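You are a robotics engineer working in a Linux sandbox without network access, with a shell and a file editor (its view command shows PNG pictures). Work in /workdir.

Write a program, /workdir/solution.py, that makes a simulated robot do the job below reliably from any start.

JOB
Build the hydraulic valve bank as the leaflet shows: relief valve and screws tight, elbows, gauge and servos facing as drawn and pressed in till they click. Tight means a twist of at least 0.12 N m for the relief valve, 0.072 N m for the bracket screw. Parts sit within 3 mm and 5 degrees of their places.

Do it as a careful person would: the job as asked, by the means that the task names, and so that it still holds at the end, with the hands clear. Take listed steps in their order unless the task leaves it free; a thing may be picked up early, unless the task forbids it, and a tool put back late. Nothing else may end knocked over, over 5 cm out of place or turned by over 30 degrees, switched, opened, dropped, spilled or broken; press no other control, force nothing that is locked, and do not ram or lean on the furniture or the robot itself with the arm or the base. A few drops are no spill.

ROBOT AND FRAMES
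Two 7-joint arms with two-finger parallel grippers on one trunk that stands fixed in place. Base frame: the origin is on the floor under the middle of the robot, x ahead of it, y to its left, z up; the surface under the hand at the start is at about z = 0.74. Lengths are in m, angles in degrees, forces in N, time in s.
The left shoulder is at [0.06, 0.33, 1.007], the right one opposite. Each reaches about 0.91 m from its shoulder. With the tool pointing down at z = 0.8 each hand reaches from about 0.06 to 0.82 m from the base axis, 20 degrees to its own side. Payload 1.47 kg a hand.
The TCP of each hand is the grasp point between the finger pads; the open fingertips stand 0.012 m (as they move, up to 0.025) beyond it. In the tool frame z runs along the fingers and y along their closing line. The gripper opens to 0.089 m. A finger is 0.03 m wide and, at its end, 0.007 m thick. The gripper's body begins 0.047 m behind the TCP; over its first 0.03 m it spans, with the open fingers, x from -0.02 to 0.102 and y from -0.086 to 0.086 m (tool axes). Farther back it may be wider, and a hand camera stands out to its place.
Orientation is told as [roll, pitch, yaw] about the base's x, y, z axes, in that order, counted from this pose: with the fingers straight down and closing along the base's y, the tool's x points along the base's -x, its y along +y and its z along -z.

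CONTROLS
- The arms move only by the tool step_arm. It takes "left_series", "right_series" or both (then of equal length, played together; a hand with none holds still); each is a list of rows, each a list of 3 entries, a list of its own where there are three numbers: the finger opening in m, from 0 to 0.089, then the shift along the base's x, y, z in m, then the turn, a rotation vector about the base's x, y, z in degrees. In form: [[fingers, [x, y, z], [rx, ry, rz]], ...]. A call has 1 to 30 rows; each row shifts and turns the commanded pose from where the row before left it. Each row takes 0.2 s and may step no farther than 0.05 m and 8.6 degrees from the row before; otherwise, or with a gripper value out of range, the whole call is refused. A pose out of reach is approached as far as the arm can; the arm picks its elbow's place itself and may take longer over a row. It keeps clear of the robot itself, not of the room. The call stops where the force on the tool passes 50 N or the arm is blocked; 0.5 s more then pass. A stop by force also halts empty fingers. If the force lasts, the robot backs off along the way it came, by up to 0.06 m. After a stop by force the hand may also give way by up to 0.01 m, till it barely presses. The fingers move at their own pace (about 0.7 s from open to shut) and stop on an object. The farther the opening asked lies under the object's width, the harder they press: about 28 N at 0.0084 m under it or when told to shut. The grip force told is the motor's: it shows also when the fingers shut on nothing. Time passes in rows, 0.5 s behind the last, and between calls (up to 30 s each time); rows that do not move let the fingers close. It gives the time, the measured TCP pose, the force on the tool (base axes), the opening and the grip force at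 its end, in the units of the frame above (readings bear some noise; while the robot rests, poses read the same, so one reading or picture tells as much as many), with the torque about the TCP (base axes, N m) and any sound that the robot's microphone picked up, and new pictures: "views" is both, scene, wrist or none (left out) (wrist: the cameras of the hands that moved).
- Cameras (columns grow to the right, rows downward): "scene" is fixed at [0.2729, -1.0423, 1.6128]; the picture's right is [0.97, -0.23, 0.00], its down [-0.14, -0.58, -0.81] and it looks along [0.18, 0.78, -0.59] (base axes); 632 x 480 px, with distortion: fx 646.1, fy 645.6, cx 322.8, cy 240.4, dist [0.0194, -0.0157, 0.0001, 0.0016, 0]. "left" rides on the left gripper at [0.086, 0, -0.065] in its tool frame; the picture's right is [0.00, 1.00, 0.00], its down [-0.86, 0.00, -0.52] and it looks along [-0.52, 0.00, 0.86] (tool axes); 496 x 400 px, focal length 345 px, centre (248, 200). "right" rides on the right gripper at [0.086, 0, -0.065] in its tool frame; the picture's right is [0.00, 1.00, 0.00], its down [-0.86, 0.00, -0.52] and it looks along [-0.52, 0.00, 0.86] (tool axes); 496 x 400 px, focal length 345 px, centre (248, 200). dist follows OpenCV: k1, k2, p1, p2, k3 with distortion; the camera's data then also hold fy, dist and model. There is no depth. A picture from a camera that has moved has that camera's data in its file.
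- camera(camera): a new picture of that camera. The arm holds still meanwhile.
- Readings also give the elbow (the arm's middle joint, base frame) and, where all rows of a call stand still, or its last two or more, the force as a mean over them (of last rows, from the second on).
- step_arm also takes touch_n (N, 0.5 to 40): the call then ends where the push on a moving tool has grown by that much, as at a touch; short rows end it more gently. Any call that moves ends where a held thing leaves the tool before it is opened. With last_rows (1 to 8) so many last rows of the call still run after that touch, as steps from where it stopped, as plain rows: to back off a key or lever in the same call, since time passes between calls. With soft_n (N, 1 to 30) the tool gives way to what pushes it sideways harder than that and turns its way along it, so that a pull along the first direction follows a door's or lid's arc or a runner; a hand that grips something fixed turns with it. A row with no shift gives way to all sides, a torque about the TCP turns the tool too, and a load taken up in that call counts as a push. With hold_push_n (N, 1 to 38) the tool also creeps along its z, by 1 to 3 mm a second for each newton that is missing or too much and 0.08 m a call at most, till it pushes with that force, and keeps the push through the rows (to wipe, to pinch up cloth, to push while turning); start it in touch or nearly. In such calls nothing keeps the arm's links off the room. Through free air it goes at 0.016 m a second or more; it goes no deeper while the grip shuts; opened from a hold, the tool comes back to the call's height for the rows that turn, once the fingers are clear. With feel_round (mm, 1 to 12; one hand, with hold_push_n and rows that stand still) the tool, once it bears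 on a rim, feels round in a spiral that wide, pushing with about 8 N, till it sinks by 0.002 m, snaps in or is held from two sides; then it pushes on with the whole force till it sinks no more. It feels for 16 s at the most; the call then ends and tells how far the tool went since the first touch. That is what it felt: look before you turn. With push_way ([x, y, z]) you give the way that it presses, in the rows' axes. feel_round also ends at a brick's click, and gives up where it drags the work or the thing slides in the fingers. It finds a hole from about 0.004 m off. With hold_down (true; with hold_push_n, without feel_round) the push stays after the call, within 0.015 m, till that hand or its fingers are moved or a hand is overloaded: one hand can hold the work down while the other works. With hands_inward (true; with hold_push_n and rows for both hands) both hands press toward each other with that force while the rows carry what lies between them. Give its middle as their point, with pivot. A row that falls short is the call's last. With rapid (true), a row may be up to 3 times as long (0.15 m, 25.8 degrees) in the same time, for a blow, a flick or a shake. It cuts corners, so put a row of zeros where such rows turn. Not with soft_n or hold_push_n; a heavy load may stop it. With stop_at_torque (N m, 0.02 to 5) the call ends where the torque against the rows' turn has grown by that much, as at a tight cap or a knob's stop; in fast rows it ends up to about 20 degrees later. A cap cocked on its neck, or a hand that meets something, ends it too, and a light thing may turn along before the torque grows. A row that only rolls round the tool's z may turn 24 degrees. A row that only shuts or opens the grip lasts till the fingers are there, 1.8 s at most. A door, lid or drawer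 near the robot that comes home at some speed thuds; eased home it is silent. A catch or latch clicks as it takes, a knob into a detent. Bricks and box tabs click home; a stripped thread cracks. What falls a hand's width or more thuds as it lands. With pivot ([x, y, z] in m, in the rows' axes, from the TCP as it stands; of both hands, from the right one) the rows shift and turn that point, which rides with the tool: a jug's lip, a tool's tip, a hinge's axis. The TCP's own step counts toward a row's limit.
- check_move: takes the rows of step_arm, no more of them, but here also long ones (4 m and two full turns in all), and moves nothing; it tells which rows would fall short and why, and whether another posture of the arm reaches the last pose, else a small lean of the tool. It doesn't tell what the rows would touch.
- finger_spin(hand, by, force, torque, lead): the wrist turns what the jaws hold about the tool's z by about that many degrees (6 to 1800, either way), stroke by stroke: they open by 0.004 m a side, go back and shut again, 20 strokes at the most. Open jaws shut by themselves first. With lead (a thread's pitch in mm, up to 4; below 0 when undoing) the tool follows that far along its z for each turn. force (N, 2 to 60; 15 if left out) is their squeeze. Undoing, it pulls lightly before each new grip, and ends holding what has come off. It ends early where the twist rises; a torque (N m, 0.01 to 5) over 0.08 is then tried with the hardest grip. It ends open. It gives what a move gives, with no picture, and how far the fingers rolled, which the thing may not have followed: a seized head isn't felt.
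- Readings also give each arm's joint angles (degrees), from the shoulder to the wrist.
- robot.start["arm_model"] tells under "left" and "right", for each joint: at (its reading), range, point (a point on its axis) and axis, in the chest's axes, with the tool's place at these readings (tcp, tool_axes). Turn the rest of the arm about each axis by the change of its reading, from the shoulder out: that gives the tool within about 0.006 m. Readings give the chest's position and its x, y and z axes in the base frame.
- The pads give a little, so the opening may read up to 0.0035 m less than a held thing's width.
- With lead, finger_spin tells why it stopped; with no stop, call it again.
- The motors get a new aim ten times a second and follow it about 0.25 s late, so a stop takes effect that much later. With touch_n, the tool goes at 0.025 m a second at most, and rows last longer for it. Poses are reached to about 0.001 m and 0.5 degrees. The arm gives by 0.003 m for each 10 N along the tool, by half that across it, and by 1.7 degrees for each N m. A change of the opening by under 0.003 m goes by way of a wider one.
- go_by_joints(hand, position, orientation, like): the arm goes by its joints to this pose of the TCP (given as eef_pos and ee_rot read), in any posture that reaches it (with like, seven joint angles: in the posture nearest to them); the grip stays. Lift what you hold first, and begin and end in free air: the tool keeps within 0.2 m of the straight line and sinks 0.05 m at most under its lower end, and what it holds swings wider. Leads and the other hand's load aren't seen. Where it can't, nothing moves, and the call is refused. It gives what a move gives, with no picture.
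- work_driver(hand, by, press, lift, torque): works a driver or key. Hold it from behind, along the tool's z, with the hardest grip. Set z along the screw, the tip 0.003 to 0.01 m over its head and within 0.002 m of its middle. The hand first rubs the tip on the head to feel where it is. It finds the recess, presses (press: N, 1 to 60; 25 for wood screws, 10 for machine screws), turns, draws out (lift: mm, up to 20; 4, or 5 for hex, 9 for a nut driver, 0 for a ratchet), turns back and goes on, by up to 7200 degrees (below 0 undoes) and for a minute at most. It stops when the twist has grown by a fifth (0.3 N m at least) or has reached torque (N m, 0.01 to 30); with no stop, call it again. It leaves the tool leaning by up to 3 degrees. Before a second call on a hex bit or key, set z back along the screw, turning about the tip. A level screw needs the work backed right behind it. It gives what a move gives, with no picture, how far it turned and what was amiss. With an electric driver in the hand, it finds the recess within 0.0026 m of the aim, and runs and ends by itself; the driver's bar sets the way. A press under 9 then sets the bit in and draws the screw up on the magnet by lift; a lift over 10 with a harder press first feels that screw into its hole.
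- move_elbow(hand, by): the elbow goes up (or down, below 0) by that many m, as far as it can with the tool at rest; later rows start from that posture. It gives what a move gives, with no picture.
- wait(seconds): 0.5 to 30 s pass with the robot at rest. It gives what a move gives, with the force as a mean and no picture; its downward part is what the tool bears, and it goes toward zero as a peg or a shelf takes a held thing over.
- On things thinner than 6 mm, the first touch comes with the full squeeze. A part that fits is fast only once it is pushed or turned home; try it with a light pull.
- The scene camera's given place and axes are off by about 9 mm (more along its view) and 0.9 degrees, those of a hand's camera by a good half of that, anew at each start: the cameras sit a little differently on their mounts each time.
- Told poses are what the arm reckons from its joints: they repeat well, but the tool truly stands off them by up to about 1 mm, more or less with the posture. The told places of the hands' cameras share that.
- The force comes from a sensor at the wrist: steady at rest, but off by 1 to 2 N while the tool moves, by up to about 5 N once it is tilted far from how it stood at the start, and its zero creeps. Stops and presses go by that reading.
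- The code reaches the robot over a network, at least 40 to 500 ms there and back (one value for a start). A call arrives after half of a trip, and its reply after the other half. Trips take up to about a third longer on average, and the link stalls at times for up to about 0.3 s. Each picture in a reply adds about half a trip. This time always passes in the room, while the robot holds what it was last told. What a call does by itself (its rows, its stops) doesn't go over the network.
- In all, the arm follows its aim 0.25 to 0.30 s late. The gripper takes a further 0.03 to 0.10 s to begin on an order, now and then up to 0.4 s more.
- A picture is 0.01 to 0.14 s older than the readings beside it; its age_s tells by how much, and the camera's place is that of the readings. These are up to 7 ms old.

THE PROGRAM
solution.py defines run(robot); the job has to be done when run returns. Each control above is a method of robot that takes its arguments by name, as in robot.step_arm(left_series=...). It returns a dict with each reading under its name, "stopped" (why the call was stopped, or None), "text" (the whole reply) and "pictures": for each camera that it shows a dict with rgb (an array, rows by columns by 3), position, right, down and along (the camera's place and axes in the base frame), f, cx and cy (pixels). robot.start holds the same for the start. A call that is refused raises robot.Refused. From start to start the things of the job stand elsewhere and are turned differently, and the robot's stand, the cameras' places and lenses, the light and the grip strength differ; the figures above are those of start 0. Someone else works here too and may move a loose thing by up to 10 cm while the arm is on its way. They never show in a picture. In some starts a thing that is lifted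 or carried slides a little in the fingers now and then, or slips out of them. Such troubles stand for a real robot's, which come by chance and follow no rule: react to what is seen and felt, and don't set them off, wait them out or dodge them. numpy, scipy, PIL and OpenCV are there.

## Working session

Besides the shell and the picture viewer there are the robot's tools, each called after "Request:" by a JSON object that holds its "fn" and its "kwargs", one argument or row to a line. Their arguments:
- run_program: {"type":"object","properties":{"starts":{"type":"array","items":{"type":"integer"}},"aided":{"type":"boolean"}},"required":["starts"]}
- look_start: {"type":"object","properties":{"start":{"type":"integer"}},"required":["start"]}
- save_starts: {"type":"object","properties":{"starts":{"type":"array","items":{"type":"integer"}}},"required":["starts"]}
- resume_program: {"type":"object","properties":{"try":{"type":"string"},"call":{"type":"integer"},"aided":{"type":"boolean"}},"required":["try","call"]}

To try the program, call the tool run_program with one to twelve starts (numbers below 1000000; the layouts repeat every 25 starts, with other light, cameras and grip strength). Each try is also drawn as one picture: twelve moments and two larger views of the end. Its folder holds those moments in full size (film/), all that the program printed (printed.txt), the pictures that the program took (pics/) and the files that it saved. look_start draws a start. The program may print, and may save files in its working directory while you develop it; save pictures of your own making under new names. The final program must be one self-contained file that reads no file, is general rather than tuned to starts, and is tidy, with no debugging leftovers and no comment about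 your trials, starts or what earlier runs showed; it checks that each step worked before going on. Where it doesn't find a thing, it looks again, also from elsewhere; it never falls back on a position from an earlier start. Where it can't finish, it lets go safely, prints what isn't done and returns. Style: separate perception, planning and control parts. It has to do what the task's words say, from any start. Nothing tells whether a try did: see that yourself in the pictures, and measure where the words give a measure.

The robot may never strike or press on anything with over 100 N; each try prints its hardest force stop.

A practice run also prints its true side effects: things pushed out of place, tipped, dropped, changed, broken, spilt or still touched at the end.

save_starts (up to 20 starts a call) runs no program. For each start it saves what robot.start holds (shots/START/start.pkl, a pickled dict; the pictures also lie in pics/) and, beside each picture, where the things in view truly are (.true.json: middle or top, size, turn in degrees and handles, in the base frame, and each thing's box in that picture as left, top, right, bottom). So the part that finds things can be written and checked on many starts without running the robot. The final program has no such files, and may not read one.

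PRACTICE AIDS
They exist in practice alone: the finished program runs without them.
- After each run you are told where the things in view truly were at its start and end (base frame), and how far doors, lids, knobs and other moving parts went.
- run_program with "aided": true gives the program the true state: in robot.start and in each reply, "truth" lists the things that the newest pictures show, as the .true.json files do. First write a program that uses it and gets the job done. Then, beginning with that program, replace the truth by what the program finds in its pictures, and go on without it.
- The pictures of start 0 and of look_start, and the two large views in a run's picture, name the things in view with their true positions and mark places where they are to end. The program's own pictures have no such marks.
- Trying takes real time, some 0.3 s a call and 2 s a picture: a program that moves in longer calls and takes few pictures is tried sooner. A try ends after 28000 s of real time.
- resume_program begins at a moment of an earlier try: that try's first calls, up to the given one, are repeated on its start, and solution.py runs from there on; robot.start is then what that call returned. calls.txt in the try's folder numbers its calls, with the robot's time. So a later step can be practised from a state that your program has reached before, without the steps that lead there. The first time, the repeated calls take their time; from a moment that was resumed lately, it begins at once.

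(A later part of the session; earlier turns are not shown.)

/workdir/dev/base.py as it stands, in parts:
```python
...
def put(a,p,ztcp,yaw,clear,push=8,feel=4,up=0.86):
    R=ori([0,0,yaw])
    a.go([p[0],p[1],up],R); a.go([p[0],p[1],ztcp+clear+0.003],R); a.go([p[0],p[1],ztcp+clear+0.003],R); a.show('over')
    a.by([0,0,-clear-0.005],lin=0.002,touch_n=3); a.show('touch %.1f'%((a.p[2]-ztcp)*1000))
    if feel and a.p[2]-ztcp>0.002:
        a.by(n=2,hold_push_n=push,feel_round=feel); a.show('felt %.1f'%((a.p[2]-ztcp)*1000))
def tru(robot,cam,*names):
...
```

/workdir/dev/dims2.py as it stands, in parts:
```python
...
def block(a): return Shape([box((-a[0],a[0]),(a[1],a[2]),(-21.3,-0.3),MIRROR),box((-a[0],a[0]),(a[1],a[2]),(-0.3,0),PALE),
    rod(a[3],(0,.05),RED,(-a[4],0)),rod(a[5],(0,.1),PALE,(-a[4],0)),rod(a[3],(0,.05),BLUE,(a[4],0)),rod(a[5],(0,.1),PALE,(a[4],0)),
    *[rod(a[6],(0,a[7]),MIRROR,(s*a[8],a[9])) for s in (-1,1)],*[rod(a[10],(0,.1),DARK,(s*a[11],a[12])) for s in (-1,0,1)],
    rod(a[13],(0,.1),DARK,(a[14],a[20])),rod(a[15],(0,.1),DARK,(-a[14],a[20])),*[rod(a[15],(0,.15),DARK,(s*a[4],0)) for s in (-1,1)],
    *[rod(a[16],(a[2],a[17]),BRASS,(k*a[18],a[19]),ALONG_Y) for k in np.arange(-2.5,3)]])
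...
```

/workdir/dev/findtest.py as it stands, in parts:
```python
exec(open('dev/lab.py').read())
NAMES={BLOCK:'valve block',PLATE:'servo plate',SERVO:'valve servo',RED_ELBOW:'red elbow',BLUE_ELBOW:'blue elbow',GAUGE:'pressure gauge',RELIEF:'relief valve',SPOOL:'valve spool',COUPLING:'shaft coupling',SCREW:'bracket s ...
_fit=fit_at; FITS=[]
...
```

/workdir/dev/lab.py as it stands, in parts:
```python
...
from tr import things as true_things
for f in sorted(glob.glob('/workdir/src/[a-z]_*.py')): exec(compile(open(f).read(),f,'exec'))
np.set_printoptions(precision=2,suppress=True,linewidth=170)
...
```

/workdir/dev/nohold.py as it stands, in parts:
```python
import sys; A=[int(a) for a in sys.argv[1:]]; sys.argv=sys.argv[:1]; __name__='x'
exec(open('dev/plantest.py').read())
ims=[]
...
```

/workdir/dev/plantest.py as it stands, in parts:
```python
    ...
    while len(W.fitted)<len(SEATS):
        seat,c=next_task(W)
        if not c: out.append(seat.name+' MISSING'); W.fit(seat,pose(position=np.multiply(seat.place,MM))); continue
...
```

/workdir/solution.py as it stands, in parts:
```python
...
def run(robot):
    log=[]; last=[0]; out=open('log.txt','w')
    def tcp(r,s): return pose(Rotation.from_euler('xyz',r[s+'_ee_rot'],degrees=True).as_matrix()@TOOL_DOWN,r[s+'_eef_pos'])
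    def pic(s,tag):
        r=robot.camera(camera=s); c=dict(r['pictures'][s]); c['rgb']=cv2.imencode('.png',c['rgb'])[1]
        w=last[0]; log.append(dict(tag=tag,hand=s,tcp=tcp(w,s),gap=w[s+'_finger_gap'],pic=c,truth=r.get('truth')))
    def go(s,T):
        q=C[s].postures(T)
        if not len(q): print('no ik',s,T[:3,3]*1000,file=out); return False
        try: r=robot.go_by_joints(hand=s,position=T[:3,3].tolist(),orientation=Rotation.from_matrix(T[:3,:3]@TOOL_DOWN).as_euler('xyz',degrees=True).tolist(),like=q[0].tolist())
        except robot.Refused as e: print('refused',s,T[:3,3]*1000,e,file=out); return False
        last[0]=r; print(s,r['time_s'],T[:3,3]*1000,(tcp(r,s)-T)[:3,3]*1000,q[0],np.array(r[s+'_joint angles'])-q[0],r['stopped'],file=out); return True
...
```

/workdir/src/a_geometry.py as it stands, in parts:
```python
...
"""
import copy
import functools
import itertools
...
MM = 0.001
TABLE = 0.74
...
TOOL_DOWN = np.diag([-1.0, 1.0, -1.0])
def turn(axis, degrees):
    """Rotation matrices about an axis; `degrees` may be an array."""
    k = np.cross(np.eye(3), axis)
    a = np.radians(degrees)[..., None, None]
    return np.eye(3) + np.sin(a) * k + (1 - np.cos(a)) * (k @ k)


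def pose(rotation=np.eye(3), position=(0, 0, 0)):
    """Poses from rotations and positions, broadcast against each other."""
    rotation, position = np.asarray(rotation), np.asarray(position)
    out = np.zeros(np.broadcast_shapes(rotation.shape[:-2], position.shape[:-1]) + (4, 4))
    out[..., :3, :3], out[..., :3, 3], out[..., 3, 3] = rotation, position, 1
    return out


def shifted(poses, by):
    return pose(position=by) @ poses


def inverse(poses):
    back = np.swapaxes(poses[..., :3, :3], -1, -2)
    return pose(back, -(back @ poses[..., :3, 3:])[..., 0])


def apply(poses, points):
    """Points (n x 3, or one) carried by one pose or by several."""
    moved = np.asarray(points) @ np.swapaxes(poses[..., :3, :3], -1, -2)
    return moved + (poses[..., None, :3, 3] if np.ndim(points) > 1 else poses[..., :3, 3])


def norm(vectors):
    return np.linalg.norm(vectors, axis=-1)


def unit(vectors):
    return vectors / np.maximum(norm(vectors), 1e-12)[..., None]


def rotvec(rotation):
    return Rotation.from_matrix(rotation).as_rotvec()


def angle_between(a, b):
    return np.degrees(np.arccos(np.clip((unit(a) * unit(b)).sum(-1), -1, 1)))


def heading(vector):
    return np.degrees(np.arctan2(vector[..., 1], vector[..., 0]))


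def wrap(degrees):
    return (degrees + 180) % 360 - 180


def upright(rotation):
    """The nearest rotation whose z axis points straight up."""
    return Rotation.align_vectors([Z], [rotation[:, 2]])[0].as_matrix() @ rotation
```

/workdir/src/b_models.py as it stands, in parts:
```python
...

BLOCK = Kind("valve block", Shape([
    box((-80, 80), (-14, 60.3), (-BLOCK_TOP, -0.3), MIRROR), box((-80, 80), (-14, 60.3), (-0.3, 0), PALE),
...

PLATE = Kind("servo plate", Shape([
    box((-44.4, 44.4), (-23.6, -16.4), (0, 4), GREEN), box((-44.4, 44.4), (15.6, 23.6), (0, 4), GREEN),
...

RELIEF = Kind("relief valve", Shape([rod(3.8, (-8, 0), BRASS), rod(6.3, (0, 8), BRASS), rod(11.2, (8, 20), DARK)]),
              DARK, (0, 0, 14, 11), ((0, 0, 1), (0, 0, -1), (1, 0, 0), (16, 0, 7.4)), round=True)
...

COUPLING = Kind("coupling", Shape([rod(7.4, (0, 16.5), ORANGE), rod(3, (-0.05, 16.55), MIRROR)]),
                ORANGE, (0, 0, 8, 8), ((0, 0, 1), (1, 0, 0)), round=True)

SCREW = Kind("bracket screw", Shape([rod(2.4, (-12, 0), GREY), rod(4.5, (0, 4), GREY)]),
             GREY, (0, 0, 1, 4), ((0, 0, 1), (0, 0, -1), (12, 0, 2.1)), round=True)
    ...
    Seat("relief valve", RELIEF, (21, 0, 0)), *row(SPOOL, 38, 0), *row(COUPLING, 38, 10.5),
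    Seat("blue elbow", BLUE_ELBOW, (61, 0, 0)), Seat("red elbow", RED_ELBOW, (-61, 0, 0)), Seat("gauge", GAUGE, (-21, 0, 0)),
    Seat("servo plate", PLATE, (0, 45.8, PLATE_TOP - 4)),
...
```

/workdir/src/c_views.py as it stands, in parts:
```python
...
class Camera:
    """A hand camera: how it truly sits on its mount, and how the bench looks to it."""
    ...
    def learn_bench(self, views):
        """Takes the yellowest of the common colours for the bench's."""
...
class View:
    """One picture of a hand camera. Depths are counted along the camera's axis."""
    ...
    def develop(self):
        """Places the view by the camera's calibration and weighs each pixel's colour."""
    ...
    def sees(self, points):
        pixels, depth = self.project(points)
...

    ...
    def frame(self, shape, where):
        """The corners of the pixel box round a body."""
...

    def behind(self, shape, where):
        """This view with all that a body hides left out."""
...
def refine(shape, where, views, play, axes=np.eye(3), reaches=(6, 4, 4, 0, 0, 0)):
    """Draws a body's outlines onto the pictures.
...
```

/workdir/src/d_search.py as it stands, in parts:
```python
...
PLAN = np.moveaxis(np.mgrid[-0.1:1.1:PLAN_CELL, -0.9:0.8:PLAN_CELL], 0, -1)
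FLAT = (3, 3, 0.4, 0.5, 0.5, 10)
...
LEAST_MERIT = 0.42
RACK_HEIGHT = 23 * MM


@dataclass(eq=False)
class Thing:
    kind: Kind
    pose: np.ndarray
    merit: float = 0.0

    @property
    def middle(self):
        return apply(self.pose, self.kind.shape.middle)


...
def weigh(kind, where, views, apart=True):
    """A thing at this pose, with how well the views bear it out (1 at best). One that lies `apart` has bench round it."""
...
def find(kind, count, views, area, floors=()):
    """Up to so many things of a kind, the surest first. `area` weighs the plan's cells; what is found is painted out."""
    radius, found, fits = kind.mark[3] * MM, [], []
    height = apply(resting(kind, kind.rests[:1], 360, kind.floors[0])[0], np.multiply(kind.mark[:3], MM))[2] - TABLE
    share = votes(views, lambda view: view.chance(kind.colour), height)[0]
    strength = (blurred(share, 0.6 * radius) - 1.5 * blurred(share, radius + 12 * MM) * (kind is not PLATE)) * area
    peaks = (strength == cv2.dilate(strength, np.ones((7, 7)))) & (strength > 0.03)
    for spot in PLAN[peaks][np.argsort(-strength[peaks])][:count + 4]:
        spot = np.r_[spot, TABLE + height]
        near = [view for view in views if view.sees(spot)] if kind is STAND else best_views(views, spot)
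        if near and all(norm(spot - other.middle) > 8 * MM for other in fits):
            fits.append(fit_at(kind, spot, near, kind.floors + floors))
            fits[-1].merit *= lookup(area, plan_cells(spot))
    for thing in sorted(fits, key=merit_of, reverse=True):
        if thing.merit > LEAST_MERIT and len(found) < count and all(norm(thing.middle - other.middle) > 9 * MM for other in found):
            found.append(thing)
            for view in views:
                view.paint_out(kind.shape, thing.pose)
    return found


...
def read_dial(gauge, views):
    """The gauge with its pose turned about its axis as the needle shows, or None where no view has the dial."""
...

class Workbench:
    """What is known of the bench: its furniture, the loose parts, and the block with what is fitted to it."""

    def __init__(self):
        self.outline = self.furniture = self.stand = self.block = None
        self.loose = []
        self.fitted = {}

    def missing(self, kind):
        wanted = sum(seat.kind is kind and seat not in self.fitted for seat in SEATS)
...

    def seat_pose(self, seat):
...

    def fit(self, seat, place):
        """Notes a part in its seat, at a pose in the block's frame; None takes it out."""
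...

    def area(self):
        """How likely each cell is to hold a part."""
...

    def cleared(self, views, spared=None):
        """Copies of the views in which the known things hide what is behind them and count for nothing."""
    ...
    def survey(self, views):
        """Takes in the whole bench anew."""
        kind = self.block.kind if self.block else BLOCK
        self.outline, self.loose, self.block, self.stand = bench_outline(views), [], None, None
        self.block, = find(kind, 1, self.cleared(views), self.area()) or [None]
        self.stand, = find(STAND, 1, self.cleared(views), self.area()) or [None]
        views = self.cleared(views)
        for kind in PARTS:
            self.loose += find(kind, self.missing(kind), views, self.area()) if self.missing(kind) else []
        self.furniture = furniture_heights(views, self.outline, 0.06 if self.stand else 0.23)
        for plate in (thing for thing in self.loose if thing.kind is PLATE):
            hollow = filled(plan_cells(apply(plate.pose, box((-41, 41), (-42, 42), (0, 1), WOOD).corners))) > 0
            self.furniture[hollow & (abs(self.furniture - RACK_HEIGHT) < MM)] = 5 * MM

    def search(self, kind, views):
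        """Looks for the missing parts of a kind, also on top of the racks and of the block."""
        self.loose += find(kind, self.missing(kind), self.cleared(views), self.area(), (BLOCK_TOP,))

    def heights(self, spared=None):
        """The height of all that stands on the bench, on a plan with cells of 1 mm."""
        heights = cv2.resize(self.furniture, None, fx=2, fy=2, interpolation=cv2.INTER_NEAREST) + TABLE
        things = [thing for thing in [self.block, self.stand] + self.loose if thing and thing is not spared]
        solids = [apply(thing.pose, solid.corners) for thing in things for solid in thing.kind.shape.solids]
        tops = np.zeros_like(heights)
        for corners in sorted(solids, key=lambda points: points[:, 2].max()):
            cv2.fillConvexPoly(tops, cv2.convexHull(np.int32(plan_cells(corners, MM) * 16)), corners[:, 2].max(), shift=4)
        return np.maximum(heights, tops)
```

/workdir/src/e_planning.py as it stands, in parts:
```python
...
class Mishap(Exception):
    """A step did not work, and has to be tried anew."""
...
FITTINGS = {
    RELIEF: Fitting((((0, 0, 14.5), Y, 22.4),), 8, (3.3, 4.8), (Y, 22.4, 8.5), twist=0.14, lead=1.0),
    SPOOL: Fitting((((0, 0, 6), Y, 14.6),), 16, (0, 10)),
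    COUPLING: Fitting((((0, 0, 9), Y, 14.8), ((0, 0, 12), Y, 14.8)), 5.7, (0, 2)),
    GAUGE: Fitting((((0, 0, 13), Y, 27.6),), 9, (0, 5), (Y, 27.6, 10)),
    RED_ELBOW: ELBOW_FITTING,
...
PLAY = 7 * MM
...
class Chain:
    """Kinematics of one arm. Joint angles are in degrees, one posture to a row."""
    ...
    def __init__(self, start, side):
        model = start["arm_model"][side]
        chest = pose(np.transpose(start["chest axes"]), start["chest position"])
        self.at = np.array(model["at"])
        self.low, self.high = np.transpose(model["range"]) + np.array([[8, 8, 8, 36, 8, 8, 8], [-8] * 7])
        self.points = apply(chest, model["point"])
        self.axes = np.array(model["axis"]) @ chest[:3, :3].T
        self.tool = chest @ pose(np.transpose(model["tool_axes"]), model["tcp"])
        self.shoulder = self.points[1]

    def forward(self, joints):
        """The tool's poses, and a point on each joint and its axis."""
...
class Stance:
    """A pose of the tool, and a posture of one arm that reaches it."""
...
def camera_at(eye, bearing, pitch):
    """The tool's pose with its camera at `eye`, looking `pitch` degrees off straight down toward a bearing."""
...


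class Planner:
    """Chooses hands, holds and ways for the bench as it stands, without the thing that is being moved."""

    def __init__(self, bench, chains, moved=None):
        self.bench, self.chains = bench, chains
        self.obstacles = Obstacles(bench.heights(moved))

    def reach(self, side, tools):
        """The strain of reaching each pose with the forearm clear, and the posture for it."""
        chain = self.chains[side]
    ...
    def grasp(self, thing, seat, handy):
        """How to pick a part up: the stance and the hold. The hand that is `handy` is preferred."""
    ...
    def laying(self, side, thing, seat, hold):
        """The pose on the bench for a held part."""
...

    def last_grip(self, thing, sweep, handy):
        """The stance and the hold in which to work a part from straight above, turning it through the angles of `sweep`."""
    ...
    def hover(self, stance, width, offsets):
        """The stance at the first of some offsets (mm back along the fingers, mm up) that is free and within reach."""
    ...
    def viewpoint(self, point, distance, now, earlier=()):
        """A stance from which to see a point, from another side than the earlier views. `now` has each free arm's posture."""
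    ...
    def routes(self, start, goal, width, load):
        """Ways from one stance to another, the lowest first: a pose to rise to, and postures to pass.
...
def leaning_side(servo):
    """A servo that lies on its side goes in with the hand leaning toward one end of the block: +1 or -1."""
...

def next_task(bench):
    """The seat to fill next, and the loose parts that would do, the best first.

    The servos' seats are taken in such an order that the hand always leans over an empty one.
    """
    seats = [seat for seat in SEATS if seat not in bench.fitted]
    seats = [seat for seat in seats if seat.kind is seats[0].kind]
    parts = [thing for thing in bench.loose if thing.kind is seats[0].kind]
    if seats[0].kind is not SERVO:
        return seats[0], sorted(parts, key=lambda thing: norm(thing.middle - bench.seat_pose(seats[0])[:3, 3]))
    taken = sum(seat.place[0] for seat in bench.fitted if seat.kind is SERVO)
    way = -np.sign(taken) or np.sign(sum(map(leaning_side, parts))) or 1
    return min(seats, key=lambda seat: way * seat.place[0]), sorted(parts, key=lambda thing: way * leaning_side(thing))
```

```bash
cd /workdir; ls runs/022_start4/pics | head -8; du -sh runs/022_start4; head -5 runs/022_start4/calls.txt
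python - <<'E'
p='src/e_planning.py'; s=open(p).read()
a=s.index('def next_task(bench)')
s=s[:a]+'''def next_seat(bench):
    """The seat to fill next. The servos' are taken from such an end that the hand always leans over an empty one."""
    seats = [seat for seat in SEATS if seat not in bench.fitted]
    if seats[0].kind is not SERVO:
        return seats[0]
    taken = sum(seat.place[0] for seat in bench.fitted if seat.kind is SERVO)
    way = -taken or sum(leaning_side(thing) for thing in bench.loose if thing.kind is SERVO)
    return min(seats, key=lambda seat: way * seat.place[0])


def parts_for(seat, bench):
    """The loose parts that would do for a seat, the best first."""
    way = -np.sign(sum(other.place[0] for other in [seat, *bench.fitted] if other.kind is SERVO))
    return sorted((thing for thing in bench.loose if thing.kind is seat.kind), key=lambda thing: (
        thing.failures, way * leaning_side(thing), norm(thing.middle - bench.seat_pose(seat)[:3, 3])))
'''
s=s.replace('''class Planner:
''','''def survey_poses(chain, again=0):
    """Poses from which one hand's camera sees its half of the bench; each time `again` they are a little different."""
    own = np.sign(chain.shoulder[1])
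    shift = turn(Z, 135 * again) @ X * 0.04 * bool(again)
    spots = [(0.48, 0.35, 1.12, 0), (0.48, 0.08, 1.12, 0), (0.70, 0.08, 1.12, 0), (0.70, 0.35, 1.12, 0), (0.70, 0.62, 1.12, 0),
             (0.52, 0.16, 1.28, 25), (0.50, 0.52, 1.28, 25), (0.20, 0.66, 1.12, 0), (0.40, 0.62, 1.15, 0)]
    eyes = np.array(spots)[:, :3] * [1, own, 1] + shift
    return camera_at(eyes, heading(eyes - chain.shoulder), np.array(spots)[:, 3])


class Planner:
''')
open(p,'w').write(s)
p='dev/plantest.py'; s=open(p).read()
s=s.replace("seat,c=next_task(W)","seat=next_seat(W); c=parts_for(seat,W)")
open(p,'w').write(s)
p='src/d_search.py'; s=open(p).read()
s=s.replace('''    merit: float = 0.0

''','''    merit: float = 0.0
    sure: bool = False  # it has been seen from close by
    failures: int = 0

''')
s=s.replace('''        self.outline = self.furniture = self.stand = self.block = None
''','''        self.outline = self.stand = self.block = None
        self.furniture = np.full(PLAN.shape[:2], TALLEST, np.float32)
''').replace("0.06 if self.stand else 0.23","0.06 if self.stand else TALLEST").replace("RACK_HEIGHT = 23 * MM\n","RACK_HEIGHT = 23 * MM\nTALLEST = 0.23\n")
s=s.replace('''class Workbench:
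''','''def find_held(part, view, reach):
    """A part between the fingers, found again. Its pose is in the tool's frame."""
    closing = view.tool[:3, 1]
    side = unit(np.cross(closing, Z))
    axes = np.transpose([side, np.cross(closing, side), closing])
    found = follow(Thing(part.kind, view.tool @ part.pose), [view], (0.7, 2.5, 0.25, 0.7, 0.7, 3), reach, axes, apart=False)
    return Thing(part.kind, inverse(view.tool) @ found.pose, found.merit)


def find_seated(kind, seat_pose, views):
    """A part standing in its seat, at whatever height and turn."""
    turns = np.zeros(1) if kind.round else np.arange(0, 360, 180 if kind in (SERVO, PLATE) else 10)
    start, = search(kind.shape, seat_pose @ pose(turn(Z, turns)), views, np.outer(np.arange(0, 9, 1.5) * MM, Z), 1)
    return weigh(kind, refine(kind.shape, start, views, (0.5, 0.5, 3, 2, 2, 6)), views, apart=False)


class Workbench:
''')
s=s.replace('''    def heights(self''','''    def follow_block(self, views):
        """Finds the block again near where it was, and tells whether it is there."""
        level = pose(turn(Z, heading(self.block.pose[:3, 0])), np.r_[self.block.pose[:2, 3], TABLE + BLOCK_TOP * MM])
        found = follow(Thing(self.block.kind, level), views, (3, 3, 1.5, 0.7, 0.7, 3), 8, apart=False)
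        if found.merit > LEAST_MERIT:
            self.block = found
        return found.merit > LEAST_MERIT

    def heights(self''')
open(p,'w').write(s)
E
cat > src/f_control.py <<'E'

# ======================================================================================
# Control
# ======================================================================================

LOOKING_WIDTH = 60 * MM
RETREAT = 45 * MM
MOST_STEPS = 40


class Arm:
    """One arm with its gripper and its camera."""

    def __init__(self, robot, side):
        self.robot, self.side = robot, side
        self.chain, self.camera = Chain(robot.start, side), Camera()
        self.held = None  # the part between the fingers, with its pose in the tool's frame
        self.hold = None
        self.clicked = False
        self.note(robot.start)
        self.opening = min(self.gap, 0.089)

    @property
    def stance(self):
        return Stance(self.side, self.tool, self.joints)

    def note(self, reply, may_stop=False):
        """Takes in a reply's readings, and tells whether the call was stopped."""
        rotation = Rotation.from_euler("xyz", reply[f"{self.side}_ee_rot"], degrees=True).as_matrix()
        self.tool = pose(rotation @ TOOL_DOWN, reply[f"{self.side}_eef_pos"])
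        self.joints, self.gap = np.array(reply[f"{self.side}_joint angles"]), reply[f"{self.side}_finger_gap"]
        self.stopped = reply.get("stopped") or ""
        self.clicked |= any(sound in reply.get("text", "") for sound in ("snap", "click"))
        if self.held and self.gap < min(3 * MM, self.hold.width / 3):
            self.held = None
            raise Mishap("the part has slipped out of the fingers")
        if self.stopped and not may_stop:
            raise Mishap(self.stopped)
        return bool(self.stopped)

    def steps(self, shift, twist, count, **options):
        """Shifts and turns the tool in equal rows, and tells whether it was stopped on the way."""
        row = [float(self.opening), np.divide(shift, count).tolist(), np.divide(twist, count).tolist()]
        return any(self.note(self.robot.step_arm(**{f"{self.side}_series": [row] * min(30, left)}, **options), bool(options))
                   for left in range(count, 0, -30))

    def move(self, goal, stride=0.025, **options):
        """Goes straight to a pose."""
        shift, twist = goal[:3, 3] - self.tool[:3, 3], np.degrees(rotvec(goal[:3, :3] @ self.tool[:3, :3].T))
        return self.steps(shift, twist, int(max(norm(shift) / stride, norm(twist) / 6)) + 1, **options)

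    def rise(self, height, stride=0.015, **options):
        return self.move(shifted(self.tool, height * Z), stride, **options)

    def swing(self, joints):
        """Goes by the joints to a posture."""
        tool = self.chain.forward(joints[None])[0][0]
        angles = Rotation.from_matrix(tool[:3, :3] @ TOOL_DOWN).as_euler("xyz", degrees=True)
        self.note(self.robot.go_by_joints(hand=self.side, position=tool[:3, 3].tolist(), orientation=angles.tolist(), like=joints.tolist()))

    def set_fingers(self, opening):
        if abs(opening - self.opening) > MM:
            self.opening = opening
            self.steps((0, 0, 0), (0, 0, 0), 1)

    def picture(self):
        return View(self.camera, self.robot.camera(camera=self.side)["pictures"][self.side], self.tool, self.gap)

    def look(self):
        return self.picture().develop()

    def calibrate(self):
        views = []
        for opening in (0.02, 0.05, 0.089):
            self.set_fingers(opening)
            views.append(self.picture())
        self.camera.calibrate(views)

    def take(self, part, hold):
        """Comes down on a part from over it and shuts the fingers on it."""
        goal = part.pose @ hold.tool
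        if self.move(shifted(goal, 16 * MM * Z), 5 * MM, touch_n=6) or (
                self.move(goal, 2 * MM, touch_n=4) and self.tool[2, 3] > goal[2, 3] + 2 * MM):
            raise Mishap(f"the fingers met something on the way to the {part.kind.name}")
        if not self.stopped and norm(goal[:3, 3] - self.tool[:3, 3]) > 0.6 * MM:
            self.move(goal, touch_n=4)
        short = apply(inverse(self.tool), goal[:3, 3]) * [1, 0, 1]
        self.set_fingers(0)
        if self.gap < 3 * MM or (not hold.rough and not -4 * MM < self.gap - hold.width < 2 * MM):
            self.set_fingers(hold.width + PLAY)
            raise Mishap(f"the fingers did not shut squarely on the {part.kind.name}")
        return Thing(part.kind, shifted(inverse(hold.tool), short))

    def let_go(self, width):
        self.held = None
        self.set_fingers(width + PLAY)
        self.rise(RETREAT)

    def spin(self, **options):
        """Screws in what is between the fingers, and tells whether it has come tight."""
        self.note(self.robot.finger_spin(hand=self.side, **options), True)
        self.opening = self.gap
        return "rose to the torque" in self.stopped


class Job:
    """Fills the seats one by one. One arm works at a time; the other waits at its side of the bench."""

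    def __init__(self, robot):
        self.robot = robot
        self.arms = {side: Arm(robot, side) for side in ("left", "right")}
        self.arm = self.arms["right"]
        self.bench = Workbench()
        self.surveys = 0
        self.placed = None     # the part that stands in the seat in hand
        self.fast = False      # it has clicked or come tight
        self.last_seen = None  # where a part was when it went missing

    def planner(self, moved=None):
        return Planner(self.bench, {side: arm.chain for side, arm in self.arms.items()}, moved)

    # Getting about

    def travel(self, goal, width):
        """Takes an arm to a stance over whatever is in the way. It arrives with its fingers open for a width."""
        if goal.side != self.arm.side:
            self.park()
            self.arm = self.arms[goal.side]
        arm, planner = self.arm, self.planner()
        load = apply(arm.held.pose, arm.held.kind.shape.corners) if arm.held else np.zeros((1, 3))
        for refusals in range(4):
            for via, postures in itertools.islice(planner.routes(arm.stance, goal, width, load), refusals, refusals + 1):
                if norm(via[:3, 3] - arm.tool[:3, 3]) > 2 * MM:
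                    arm.move(via)
                arm.set_fingers(0 if arm.held else width + PLAY)
                try:
                    for joints in postures:
                        arm.swing(joints)
                except self.robot.Refused:
                    break
                if norm(goal.tool[:3, 3] - arm.tool[:3, 3]) > 8 * MM:
                    arm.move(goal.tool)
                return
        raise Mishap("there is no free way for the arm")

    def park(self):
        self.travel(self.planner().stance(self.arm.side, survey_poses(self.arm.chain)[-1]), LOOKING_WIDTH)

    # Looking

    def survey(self):
        """Looks the whole bench over with both cameras."""
        self.park()
        views, planner = [], self.planner()
        for side in sorted(self.arms, key=lambda name: name != self.arm.side):
            own = []
            for tool in survey_poses(self.arms[side].chain, self.surveys):
                with contextlib.suppress(Mishap):
                    self.travel(planner.stance(side, tool), 0.089 - PLAY)
                    if not (own or self.surveys):
                        self.arm.calibrate()
                    own.append(self.arm.picture())
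            if not self.surveys:
                self.arm.camera.learn_bench(own)
            views += [view.develop() for view in own]
        self.surveys += 1
        self.bench.survey(views)

    def inspect(self, point, distance=0.15, earlier=()):
        """Two views of a place from different sides, counting an earlier one."""
        views = list(earlier)
        while len(views) < 2:
            arms = [self.arm] + [arm for arm in self.arms.values() if arm is not self.arm and not views]
            self.travel(self.planner().viewpoint(point, distance, {arm.side: arm.joints for arm in arms}, views), LOOKING_WIDTH)
            views.append(self.arm.look())
        return views

    def examine(self, part):
        """Finds out from close by how a part lies."""
        views = self.inspect(part.middle, 0.13 + part.kind.shape.radius)
        self.bench.loose.remove(part)
        self.last_seen = part.middle
        for found in self.bench.search(part.kind, views):
            found.sure, found.failures = norm(found.middle - part.middle) < 0.04, part.failures

    def look_for(self, kind):
        """Looks for a missing part round where it was last seen, or else all over the bench."""
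        if self.last_seen is None:
            self.survey()
        else:
            point, self.last_seen = np.r_[self.last_seen[:2], TABLE], None
            self.bench.search(kind, self.inspect(point, 0.3))

    def follow_block(self, views, part):
        """Finds the block again in views that show a part before it."""
        if not self.bench.follow_block([view.behind(part.kind.shape, part.pose) for view in views]):
            raise Mishap("the block is not where it was")

    def watch_held(self):
        """A view of the held part, whose pose in the fingers is found anew."""
        view = self.arm.look()
        found = find_held(self.arm.held, view, 4)
        if found.merit > 0.3:
            self.arm.held = found
        return view

    # Handling

    def pick(self, part, seat):
        planner = self.planner(part)
        stance, hold = planner.grasp(part, seat, self.arm.side)
        self.travel(planner.hover(stance, hold.width, ((45, 30), (25, 35), (0, 45), (0, 30))), hold.width)
        arm, views = self.arm, [self.arm.look()]
        found = follow(part, self.bench.cleared(views, part), FLAT, apart=False)
        part.failures, part.sure = part.failures + 1, False
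        if found.merit < LEAST_MERIT:
            raise Mishap(f"the {part.kind.name} is not where it was")
        part.pose = found.pose
        try:
            arm.held, arm.hold = arm.take(part, hold), hold
            self.bench.loose.remove(part)
        finally:
            self.last_seen = part.middle
            arm.rise(RETREAT, 0.01)
        self.watch_held()

    def deliver(self, seat):
        """Takes the held part to its seat or, if it can't get there in this hold, to a better place on the bench."""
        arm = self.arm
        hold = replace(arm.hold, tool=inverse(arm.held.pose))
        seating = self.planner().seating(arm.side, seat, hold)
        if seating:
            self.insert(seat, *seating)
        else:
            self.lay_down(seat)

    def lay_down(self, seat):
        arm, planner = self.arm, self.planner()
        part = Thing(arm.held.kind, arm.tool @ arm.held.pose)
        part.pose = planner.laying(arm.side, part, seat, replace(arm.hold, tool=inverse(arm.held.pose)))
        goal = part.pose @ inverse(arm.held.pose)
        self.travel(planner.hover(planner.stance(arm.side, goal), arm.hold.width, ((0, 35), (0, 20))), arm.hold.width)
        if not arm.move(shifted(goal, 6 * MM * Z), 5 * MM, touch_n=4):
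            arm.move(shifted(goal, -3 * MM * Z), 1.5 * MM, touch_n=2.5)
        self.bench.loose.append(part)
        arm.let_go(arm.hold.width)

    def insert(self, seat, angle, rise):
        """Lowers the held part into its seat by sight and by feel, and lets it go at the height `rise` or where it stops."""
        arm, fitting, planner = self.arm, FITTINGS[seat.kind], self.planner()

        def aim(height):
            return shifted(self.bench.seat_pose(seat) @ pose(turn(Z, angle)), height * Z) @ inverse(arm.held.pose)

        def has_entered():
            return arm.tool[2, 3] < aim((fitting.depth + fitting.let_go[1]) / 2 * MM)[2, 3]

        offsets = [(0, fitting.depth + above - rise / MM) for above in (35, 25, 15)]
        self.travel(planner.hover(planner.stance(arm.side, aim(rise)), arm.hold.width, offsets), arm.hold.width)
        try:
            for above in (12, 5, 2):
                self.follow_block([self.watch_held()], Thing(seat.kind, arm.tool @ arm.held.pose))
                arm.move(aim((fitting.depth + above) * MM), 4 * MM, touch_n=4)
            arm.move(aim(rise - MM), 1.5 * MM, touch_n=3)
            if not has_entered():
                arm.steps((0, 0, 0), (0, 0, 0), 2, hold_push_n=8, feel_round=4, push_way=[0, 0, -1])
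            if not has_entered():
                raise Mishap(f"the {seat.name} did not go in")
        except Mishap:
            arm.rise(25 * MM)
            raise
        self.placed, self.fast = Thing(seat.kind, arm.tool @ arm.held.pose), False
        self.bench.loose.append(self.placed)
        arm.let_go(arm.hold.width)

    def find_placed(self, seat, views):
        """Finds the part in its seat anew. Returns how far it has to be turned, or None if it isn't seen there."""
        self.follow_block(views, self.placed)
        found = find_seated(seat.kind, self.bench.seat_pose(seat), views)
        if found.merit > LEAST_MERIT and seat.kind is GAUGE:
            found = read_dial(found, views)
        if not found or found.merit < LEAST_MERIT:
            return None
        self.placed.pose = pose(upright(found.pose[:3, :3]), found.pose[:3, 3])
        return wrap(heading(self.bench.block.pose[:3, 0]) - heading(found.pose[:3, 0]))

    def check(self, seat):
        """Looks at the part in its seat, and works on it if it isn't finished."""
        fitting, views = FITTINGS[seat.kind], [self.arm.look()]
        steep = angle_between(views[0].eye - self.placed.middle, Z) < 55 and views[0].sees(self.placed.middle)
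        angle = self.find_placed(seat, views) if steep else None
        if angle is None:
            views = self.inspect(self.placed.middle, earlier=views[:steep])
            angle = self.find_placed(seat, views)
        if angle is None:
            self.bench.loose.remove(self.placed)
            self.last_seen, self.placed = self.placed.middle, None
            self.bench.search(seat.kind, views)
            raise Mishap(f"the {seat.name} is not in its seat")
        if not fitting.last_grip or (self.fast and (fitting.twist or abs(angle) < 2.5)):
            self.bench.loose.remove(self.placed)
            self.bench.fit(seat, pose(position=np.multiply(seat.place, MM)))
            self.placed = None
        else:
            self.fasten(seat, angle)

    def fasten(self, seat, angle):
        """Takes the part in its seat from straight above, to turn it by an angle and press it in, or to screw it tight."""
        fitting, planner = FITTINGS[seat.kind], self.planner(self.placed)
        sweep = np.linspace(-135, 135, 19) if fitting.twist else np.linspace(0, angle, 9)
        stance, hold = planner.last_grip(self.placed, sweep, self.arm.side)
        self.travel(planner.hover(stance, hold.width, ((0, 45), (0, 35), (0, 25))), hold.width)
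        arm, angle = self.arm, self.find_placed(seat, [self.arm.look()])
        if angle is None:
            raise Mishap(f"the {seat.name} can't be made out")
        if seat.kind.round:
            hold.tool = pose(self.placed.pose[:3, :3].T @ stance.tool[:3, :3], hold.tool[:3, 3])
        try:
            arm.take(self.placed, hold)
            if fitting.twist:
                self.fast = any(arm.spin(by=900, force=15, torque=fitting.twist, lead=fitting.lead) for _ in range(4))
            else:
                arm.clicked = False
                if fitting.swivels:
                    arm.steps((0, 0, 0), angle * Z, int(abs(angle) / 8) + 1)
                if not self.fast:
                    arm.rise(self.bench.seat_pose(seat)[2, 3] - self.placed.pose[2, 3] - 7 * MM, MM, touch_n=14)
                    self.fast = arm.clicked
        finally:
            arm.let_go(hold.width)

    # The job

    def step(self, seat):
        """Does the next thing that a seat needs, by what is known now."""
        parts = parts_for(seat, self.bench)
        if self.arm.held:
            self.deliver(seat)
        elif self.placed:
            self.check(seat)
        elif not parts:
            self.look_for(seat.kind)
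        elif not parts[0].sure:
            self.examine(parts[0])
        else:
            self.pick(parts[0], seat)

    def fill(self, seat):
        """Works on a seat till it is finished, and tells whether it is."""
        for _ in range(MOST_STEPS):
            try:
                self.step(seat)
            except Mishap as mishap:
                print(f"{seat.name}: {mishap}")
            if seat in self.bench.fitted:
                return True
        return False

    def build(self):
        while not self.bench.block and self.surveys < 3:
            self.survey()
        while self.bench.block and len(self.bench.fitted) < len(SEATS) and self.fill(next_seat(self.bench)):
            pass

    def leave(self):
        """Puts down what is held, takes the hand away and tells what is left undone."""
        with contextlib.suppress(Mishap):
            if self.arm.held:
                self.lay_down(next_seat(self.bench))
            self.park()
        undone = [seat.name for seat in SEATS if seat not in self.bench.fitted]
        print("Not done: " + ", ".join(undone) if undone else "The valve bank is built.")


def run(robot):
    job = Job(robot)
    try:
        job.build()
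    finally:
        job.leave()
E
python - <<'E'
p='/workdir/src/a_geometry.py'; s=open(p).read(); s=s.replace("import copy\n","import contextlib\nimport copy\n"); open(p,'w').write(s)
p='/workdir/src/d_search.py'; s=open(p).read()
s=s.replace('''        self.loose += find(kind, self.missing(kind), self.cleared(views), self.area(), (BLOCK_TOP,))
''','''        found = find(kind, self.missing(kind), self.cleared(views), self.area(), (BLOCK_TOP,))
        self.loose += found
        return found
''')
s=s.replace('''            self.loose += find(kind, self.missing(kind), views, self.area()) if self.missing(kind) else []
''','''            self.loose += find(kind, self.missing(kind), views, self.area()) if self.missing(kind) else []
        for thing in self.loose:
            thing.sure = thing.kind in (SPOOL, COUPLING, RELIEF) and thing.pose[2, 2] > 0.995
''')
s=s.replace('''            found.append(thing)
''','''            found.append(kind is GAUGE and read_dial(thing, views) or thing)
''')
open(p,'w').write(s)
E
cat > dev/debug.py <<'E'

# ---------------------------------------------------------------- debug hooks
import pickle, time, traceback, sys
np.set_printoptions(precision=1,suppress=True,linewidth=200)
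LOG=open('log.txt','w'); T0=[0.0]; DEPTH=[0]; TRUTH={}; NCALL=[0]; VIEWS=[]; FITS=[]; JOB=[None]; R0=time.time()
NAMES={'valve block':'valve block','servo plate':'servo plate','servo':'valve servo','red elbow':'red elbow','blue elbow':'blue elbow','gauge':'pressure gauge','relief valve':'relief valve','spool':'valve spool','coupling':'shaft coupling','bracket screw':'bracket screw'}
def log(*a):
    print(f"{T0[0]:6.1f} #{NCALL[0]:<4}"+' '*DEPTH[0],*a,file=LOG); LOG.flush()
_print=print
def print(*a,**k):
    if 'file' not in k: log('PRINT',*a)
    if 'file' in k or not QUIET or str(a[0]).startswith(('Not done','The valve')): _print(*a,**k)
class Spy:
    def __init__(s,robot): s.r=robot; s.start=robot.start; s.Refused=robot.Refused
    def __getattr__(s,name):
        def call(**k):
            try: r=getattr(s.r,name)(**k)
            except s.Refused as e: log('REFUSED',name,str(e)[:200]); raise
            NCALL[0]+=1; T0[0]=r.get('time_s',T0[0])
            if r.get('truth') and name=='camera': TRUTH['now']=r['truth']
            side=k.get('hand') or ('left' if 'left_series' in k else 'right')
            extra=[l[:110] for l in r.get('text','').split('\n') if l and not l.startswith(('left','right','chest','time_s','truth'))]
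            if name!='camera' and (VERBOSE or extra or any(o in k for o in ('touch_n','torque','hold_push_n'))):
                opts={a:b for a,b in k.items() if a not in ('left_series','right_series','hand','position','orientation','like')}
                log(' .',name[:4],opts or '',np.array(r[side+'_eef_pos'])*1000,'f',np.array(r[side+'_force']),f"tz{r[side+'_wrist_torque'][2]} gap{r[side+'_finger_gap']*1000:.1f} g{r[side+'_gripper_force']} j7 {r[side+'_joint angles'][6]}",'|'.join(extra).replace('the force on the tool changed by as much as was asked','TOUCH'))
            return r
        return call
def err(t,where=None):
    where=t.pose if where is None else where
    c=apply(where,t.kind.shape.middle)
    tr=[x for x in TRUTH.get('now',[]) if x['name']==NAMES.get(t.kind.name)]
    s=f"{t.kind.name} m{t.merit:.2f} {where[:3,3]*1000} yaw{heading(where[:3,0]):.1f} up{np.round(where[2,:3]*100).astype(int)}"
    if tr and t.kind.name!='valve block':
        x=min(tr,key=lambda x:norm(c-x['centre'])); s+=f" e{(c-x['centre'])*1000} tyaw{x['yaw']} tilt{x['tilt']}"
    elif tr:
        x=tr[0]; s+=f" e{(apply(where,np.array([0,28.5,0])*MM)-x['centre'])[:2]*1000} tyaw{x['yaw']}"
    return s
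def show(v):
    if isinstance(v,Thing): return err(v)
    if isinstance(v,Seat): return v.name
    if isinstance(v,Kind): return v.name
    if isinstance(v,Stance): return f"{v.side} {v.tool[:3,3]*1000} tilt{angle_between(v.tool[:3,2],-Z):.0f} q{np.round(v.joints).astype(int)}"
    if isinstance(v,Hold): return f"hold w{v.width*1000:.0f} slant{angle_between(v.tool[:3,2],-Z):.0f} {inverse(v.tool)[:3,3]*1000}"+' ROUGH'*v.rough
    if isinstance(v,View): return f"v{v.n}"
    if isinstance(v,(list,tuple)): return '('+', '.join(show(x) for x in v)+')'
    if isinstance(v,(float,np.floating)): return f"{v:.4g}"
    if isinstance(v,np.ndarray) and v.shape==(4,4): return f"{v[:3,3]*1000} up{np.round(v[2,:3]*100).astype(int)}"
    return str(v)[:60]
def trace(cls,name,before=True,after=False):
    f=getattr(cls,name)
    def g(self,*a,**k):
        if before: log(name,*[show(x) for x in a])
        DEPTH[0]+=1; t=time.time()
        try: r=f(self,*a,**k)
        finally: DEPTH[0]-=1
        if after: log('=',name,show(r),f"[{time.time()-t:.0f}s]" if time.time()-t>3 else '')
        return r
    setattr(cls,name,g)
for n in 'survey examine look_for pick lay_down insert check fasten fill park'.split(): trace(Job,n)
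trace(Job,'travel'); trace(Job,'find_placed',False,True); trace(Workbench,'search',False,True)
for n in 'grasp seating laying last_grip'.split(): trace(Planner,n,False,True)
_picture=Arm.picture
def picture(self):
    v=_picture(self); v.n=NCALL[0]
    VIEWS.append(dict(n=v.n,side=self.side,tool=v.tool,gap=v.gap,axes=v.told_axes,f=v.focal,c=v.centre,truth=TRUTH.get('now'),png=cv2.imencode('.png',v.rgb.astype(np.uint8))[1]))
    return v
Arm.picture=picture
def note_fit(tag,thing,views,where=None):
    FITS.append(dict(tag=tag,kind=thing.kind.name,pose=thing.pose if where is None else where,merit=thing.merit,views=[v.n for v in views],fitted=[s.name for s in JOB[0].bench.fitted]))
    log('~',tag,len(FITS)-1,show(views[:4]),err(thing,where))
_follow=follow
def follow(thing,views,*a,**k):
    r=_follow(thing,views,*a,**k); note_fit('follow',r,views); 
    d=inverse(thing.pose)@r.pose; log('     moved',(r.pose-thing.pose)[:3,3]*1000,np.degrees(rotvec(r.pose[:3,:3]@thing.pose[:3,:3].T))) if thing.kind.name!='valve block' else 0
    return r
_seated=find_seated
def find_seated(kind,where,views):
    r=_seated(kind,where,views); note_fit('seated',r,views); log('     off',(inverse(where)@r.pose)[:3,3]*1000); return r
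_fit_at=fit_at
def fit_at(kind,spot,views,floors):
    r=_fit_at(kind,spot,views,floors)
    if r.merit>0.3: note_fit('fit',r,views)
    return r
_init=Job.__init__
def init(self,robot): _init(self,robot); JOB[0]=self
Job.__init__=init
_run=run
def run(robot):
    try: _run(Spy(robot))
    except Exception: log(traceback.format_exc()); _print(traceback.format_exc()[-600:])
    finally:
        j=JOB[0]; log('END real',time.time()-R0,'cpu',time.process_time())
        pickle.dump(dict(views=VIEWS,fits=FITS,cams={s:(a.camera.mount,a.camera.bench) for s,a in j.arms.items()},outline=j.bench.outline,furniture=j.bench.furniture),open('log.pkl','wb'))
QUIET=True; VERBOSE=False
E
cat > dev/build.py <<'E'
import glob,sys,re
src='\n'.join(open(f).read().rstrip('\n')+'\n' if i==0 else open(f).read().rstrip('\n')+'\n' for i,f in enumerate(sorted(glob.glob('/workdir/src/[a-z]_*.py'))))
src=re.sub(r'\n+(# =+\n# \w)',r'\n\n\n\1',src)
if sys.argv[1:]==['final']: src=''.join(l for l in src.splitlines(True) if '#DBG' not in l)
else: src+=open('/workdir/dev/debug.py').read()+'\n'+'\n'.join(open(a).read() if a.endswith('.py') else a for a in sys.argv[1:])+'\n'
compile(src,'solution.py','exec'); open('/workdir/solution.py','w').write(src); print(len(src.splitlines()),'lines')
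E
cat > dev/elb.py <<'E'
import sys; sys.argv=sys.argv[:1]; __name__='x'
exec(open('dev/plantest.py').read())
st=pickle.load(open('shots/0/start.pkl','rb')); C={h:Chain(st,h) for h in ('left','right')}
P=Planner(Workbench(),C)
for h in C:
    now=Stance(h,pose(Rotation.from_euler('xyz',st[h+'_ee_rot'],degrees=True).as_matrix()@TOOL_DOWN,st[h+'_eef_pos']),np.array(st[h+'_joint angles']))
    for T in survey_poses(C[h]):
        t0=time.time(); g=P.stance(h,T); r=next(P.routes(now,g,0.082,np.zeros((1,3))),None); print(h,T[:3,3],g.joints.round(),r and (r[0][2,3].round(2),len(r[1])),f"{time.time()-t0:.1f}"); now=g
E
python dev/elb.py
```

```text
000_left.json
000_left.png
000_right.json
000_right.png
000_scene.json
000_scene.png
005_left.json
005_left.png
14M	runs/022_start4
1 3.9 s go_by_joints
2 7.7 s go_by_joints
3 9.6 s go_by_joints
4 9.9 s camera
5 11.5 s step_arm
left [0.44 0.35 1.02] [ -3. -42.  -0. 156.  -0.  35.  -0.] (np.float64(1.01), 1) 0.3
left [0.45 0.1  1.02] [ 26. -26.   4. 145.   4.  29.  -3.] (np.float64(1.02), 1) 0.0
left [0.66 0.09 1.02] [ 20.  13.   2. 105.  -1.  31.   0.] (np.float64(1.02), 1) 0.0
left [0.66 0.35 1.02] [ -2.   4.  -0. 116.   0.  29.  -0.] (np.float64(1.02), 1) 0.0
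left [0.66 0.6  1.02] [-22.  16.  -3. 101.   1.  32.  -1.] (np.float64(1.02), 1) 0.0
left [0.53 0.16 1.17] [ 23. -30.  -3. 139.  -4.  15.   3.] (np.float64(1.02), 1) 0.0
left [0.51 0.52 1.17] [-25. -32.   1. 141.   2.  15.  -2.] (np.float64(1.17), 1) 0.0
left [0.18 0.62 1.02] [ -7. -81. -38. 158. -60.  77.  47.] (np.float64(1.17), 1) 0.0
left [0.37 0.59 1.05] [-38. -37.  -3. 148.  -3.  38.   2.] (np.float64(1.02), 1) 0.0
right [ 0.44 -0.35  1.02] [ -3. -42.  -0. 156.  -0.  35.  -0.] (np.float64(1.06), 1) 0.0
right [ 0.45 -0.1   1.02] [ 31. -26.  -0. 145.   0.  29.  -0.] (np.float64(1.02), 1) 0.0
right [ 0.66 -0.09  1.02] [ 21.  13.   0. 105.   0.  31.  -0.] (np.float64(1.02), 1) 0.0
right [ 0.66 -0.35  1.02] [ -2.   4.  -0. 116.   0.  29.  -0.] (np.float64(1.02), 1) 0.0
right [ 0.66 -0.6   1.02] [-24.  15.   0. 101.   0.  32.  -0.] (np.float64(1.02), 1) 0.0
right [ 0.53 -0.16  1.17] [ 20. -30.  -0. 139.   0.  15.  -0.] (np.float64(1.02), 1) 0.0
right [ 0.51 -0.52  1.17] [-23. -32.  -0. 141.   0.  15.  -0.] (np.float64(1.17), 1) 0.0
right [ 0.18 -0.62  1.02] [  -7.  -40.  -31.  139.  137.  -55. -130.] (np.float64(1.17), 2) 0.0
right [ 0.37 -0.59  1.05] [-41. -37.  -0. 148.   0.  38.  -0.] (np.float64(1.02), 2) 0.0
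```

```bash
cd /workdir; python - <<'E'
p='src/f_control.py'; s=open(p).read()
s=s.replace('''        self.park()
        views, planner = [], self.planner()''','''        views, planner = [], self.planner()''')
s=s.replace('''    def build(self):
''','''    def build(self):
        for self.arm in self.arms.values():
            self.park()
''')
open(p,'w').write(s)
p='src/e_planning.py'; s=open(p).read()
s=s.replace("(0.20, 0.66, 1.12, 0)","(0.22, 0.73, 1.12, 0)")
open(p,'w').write(s)
E
python dev/build.py "MOST_STEPS=14"
```

```text
1878 lines
```

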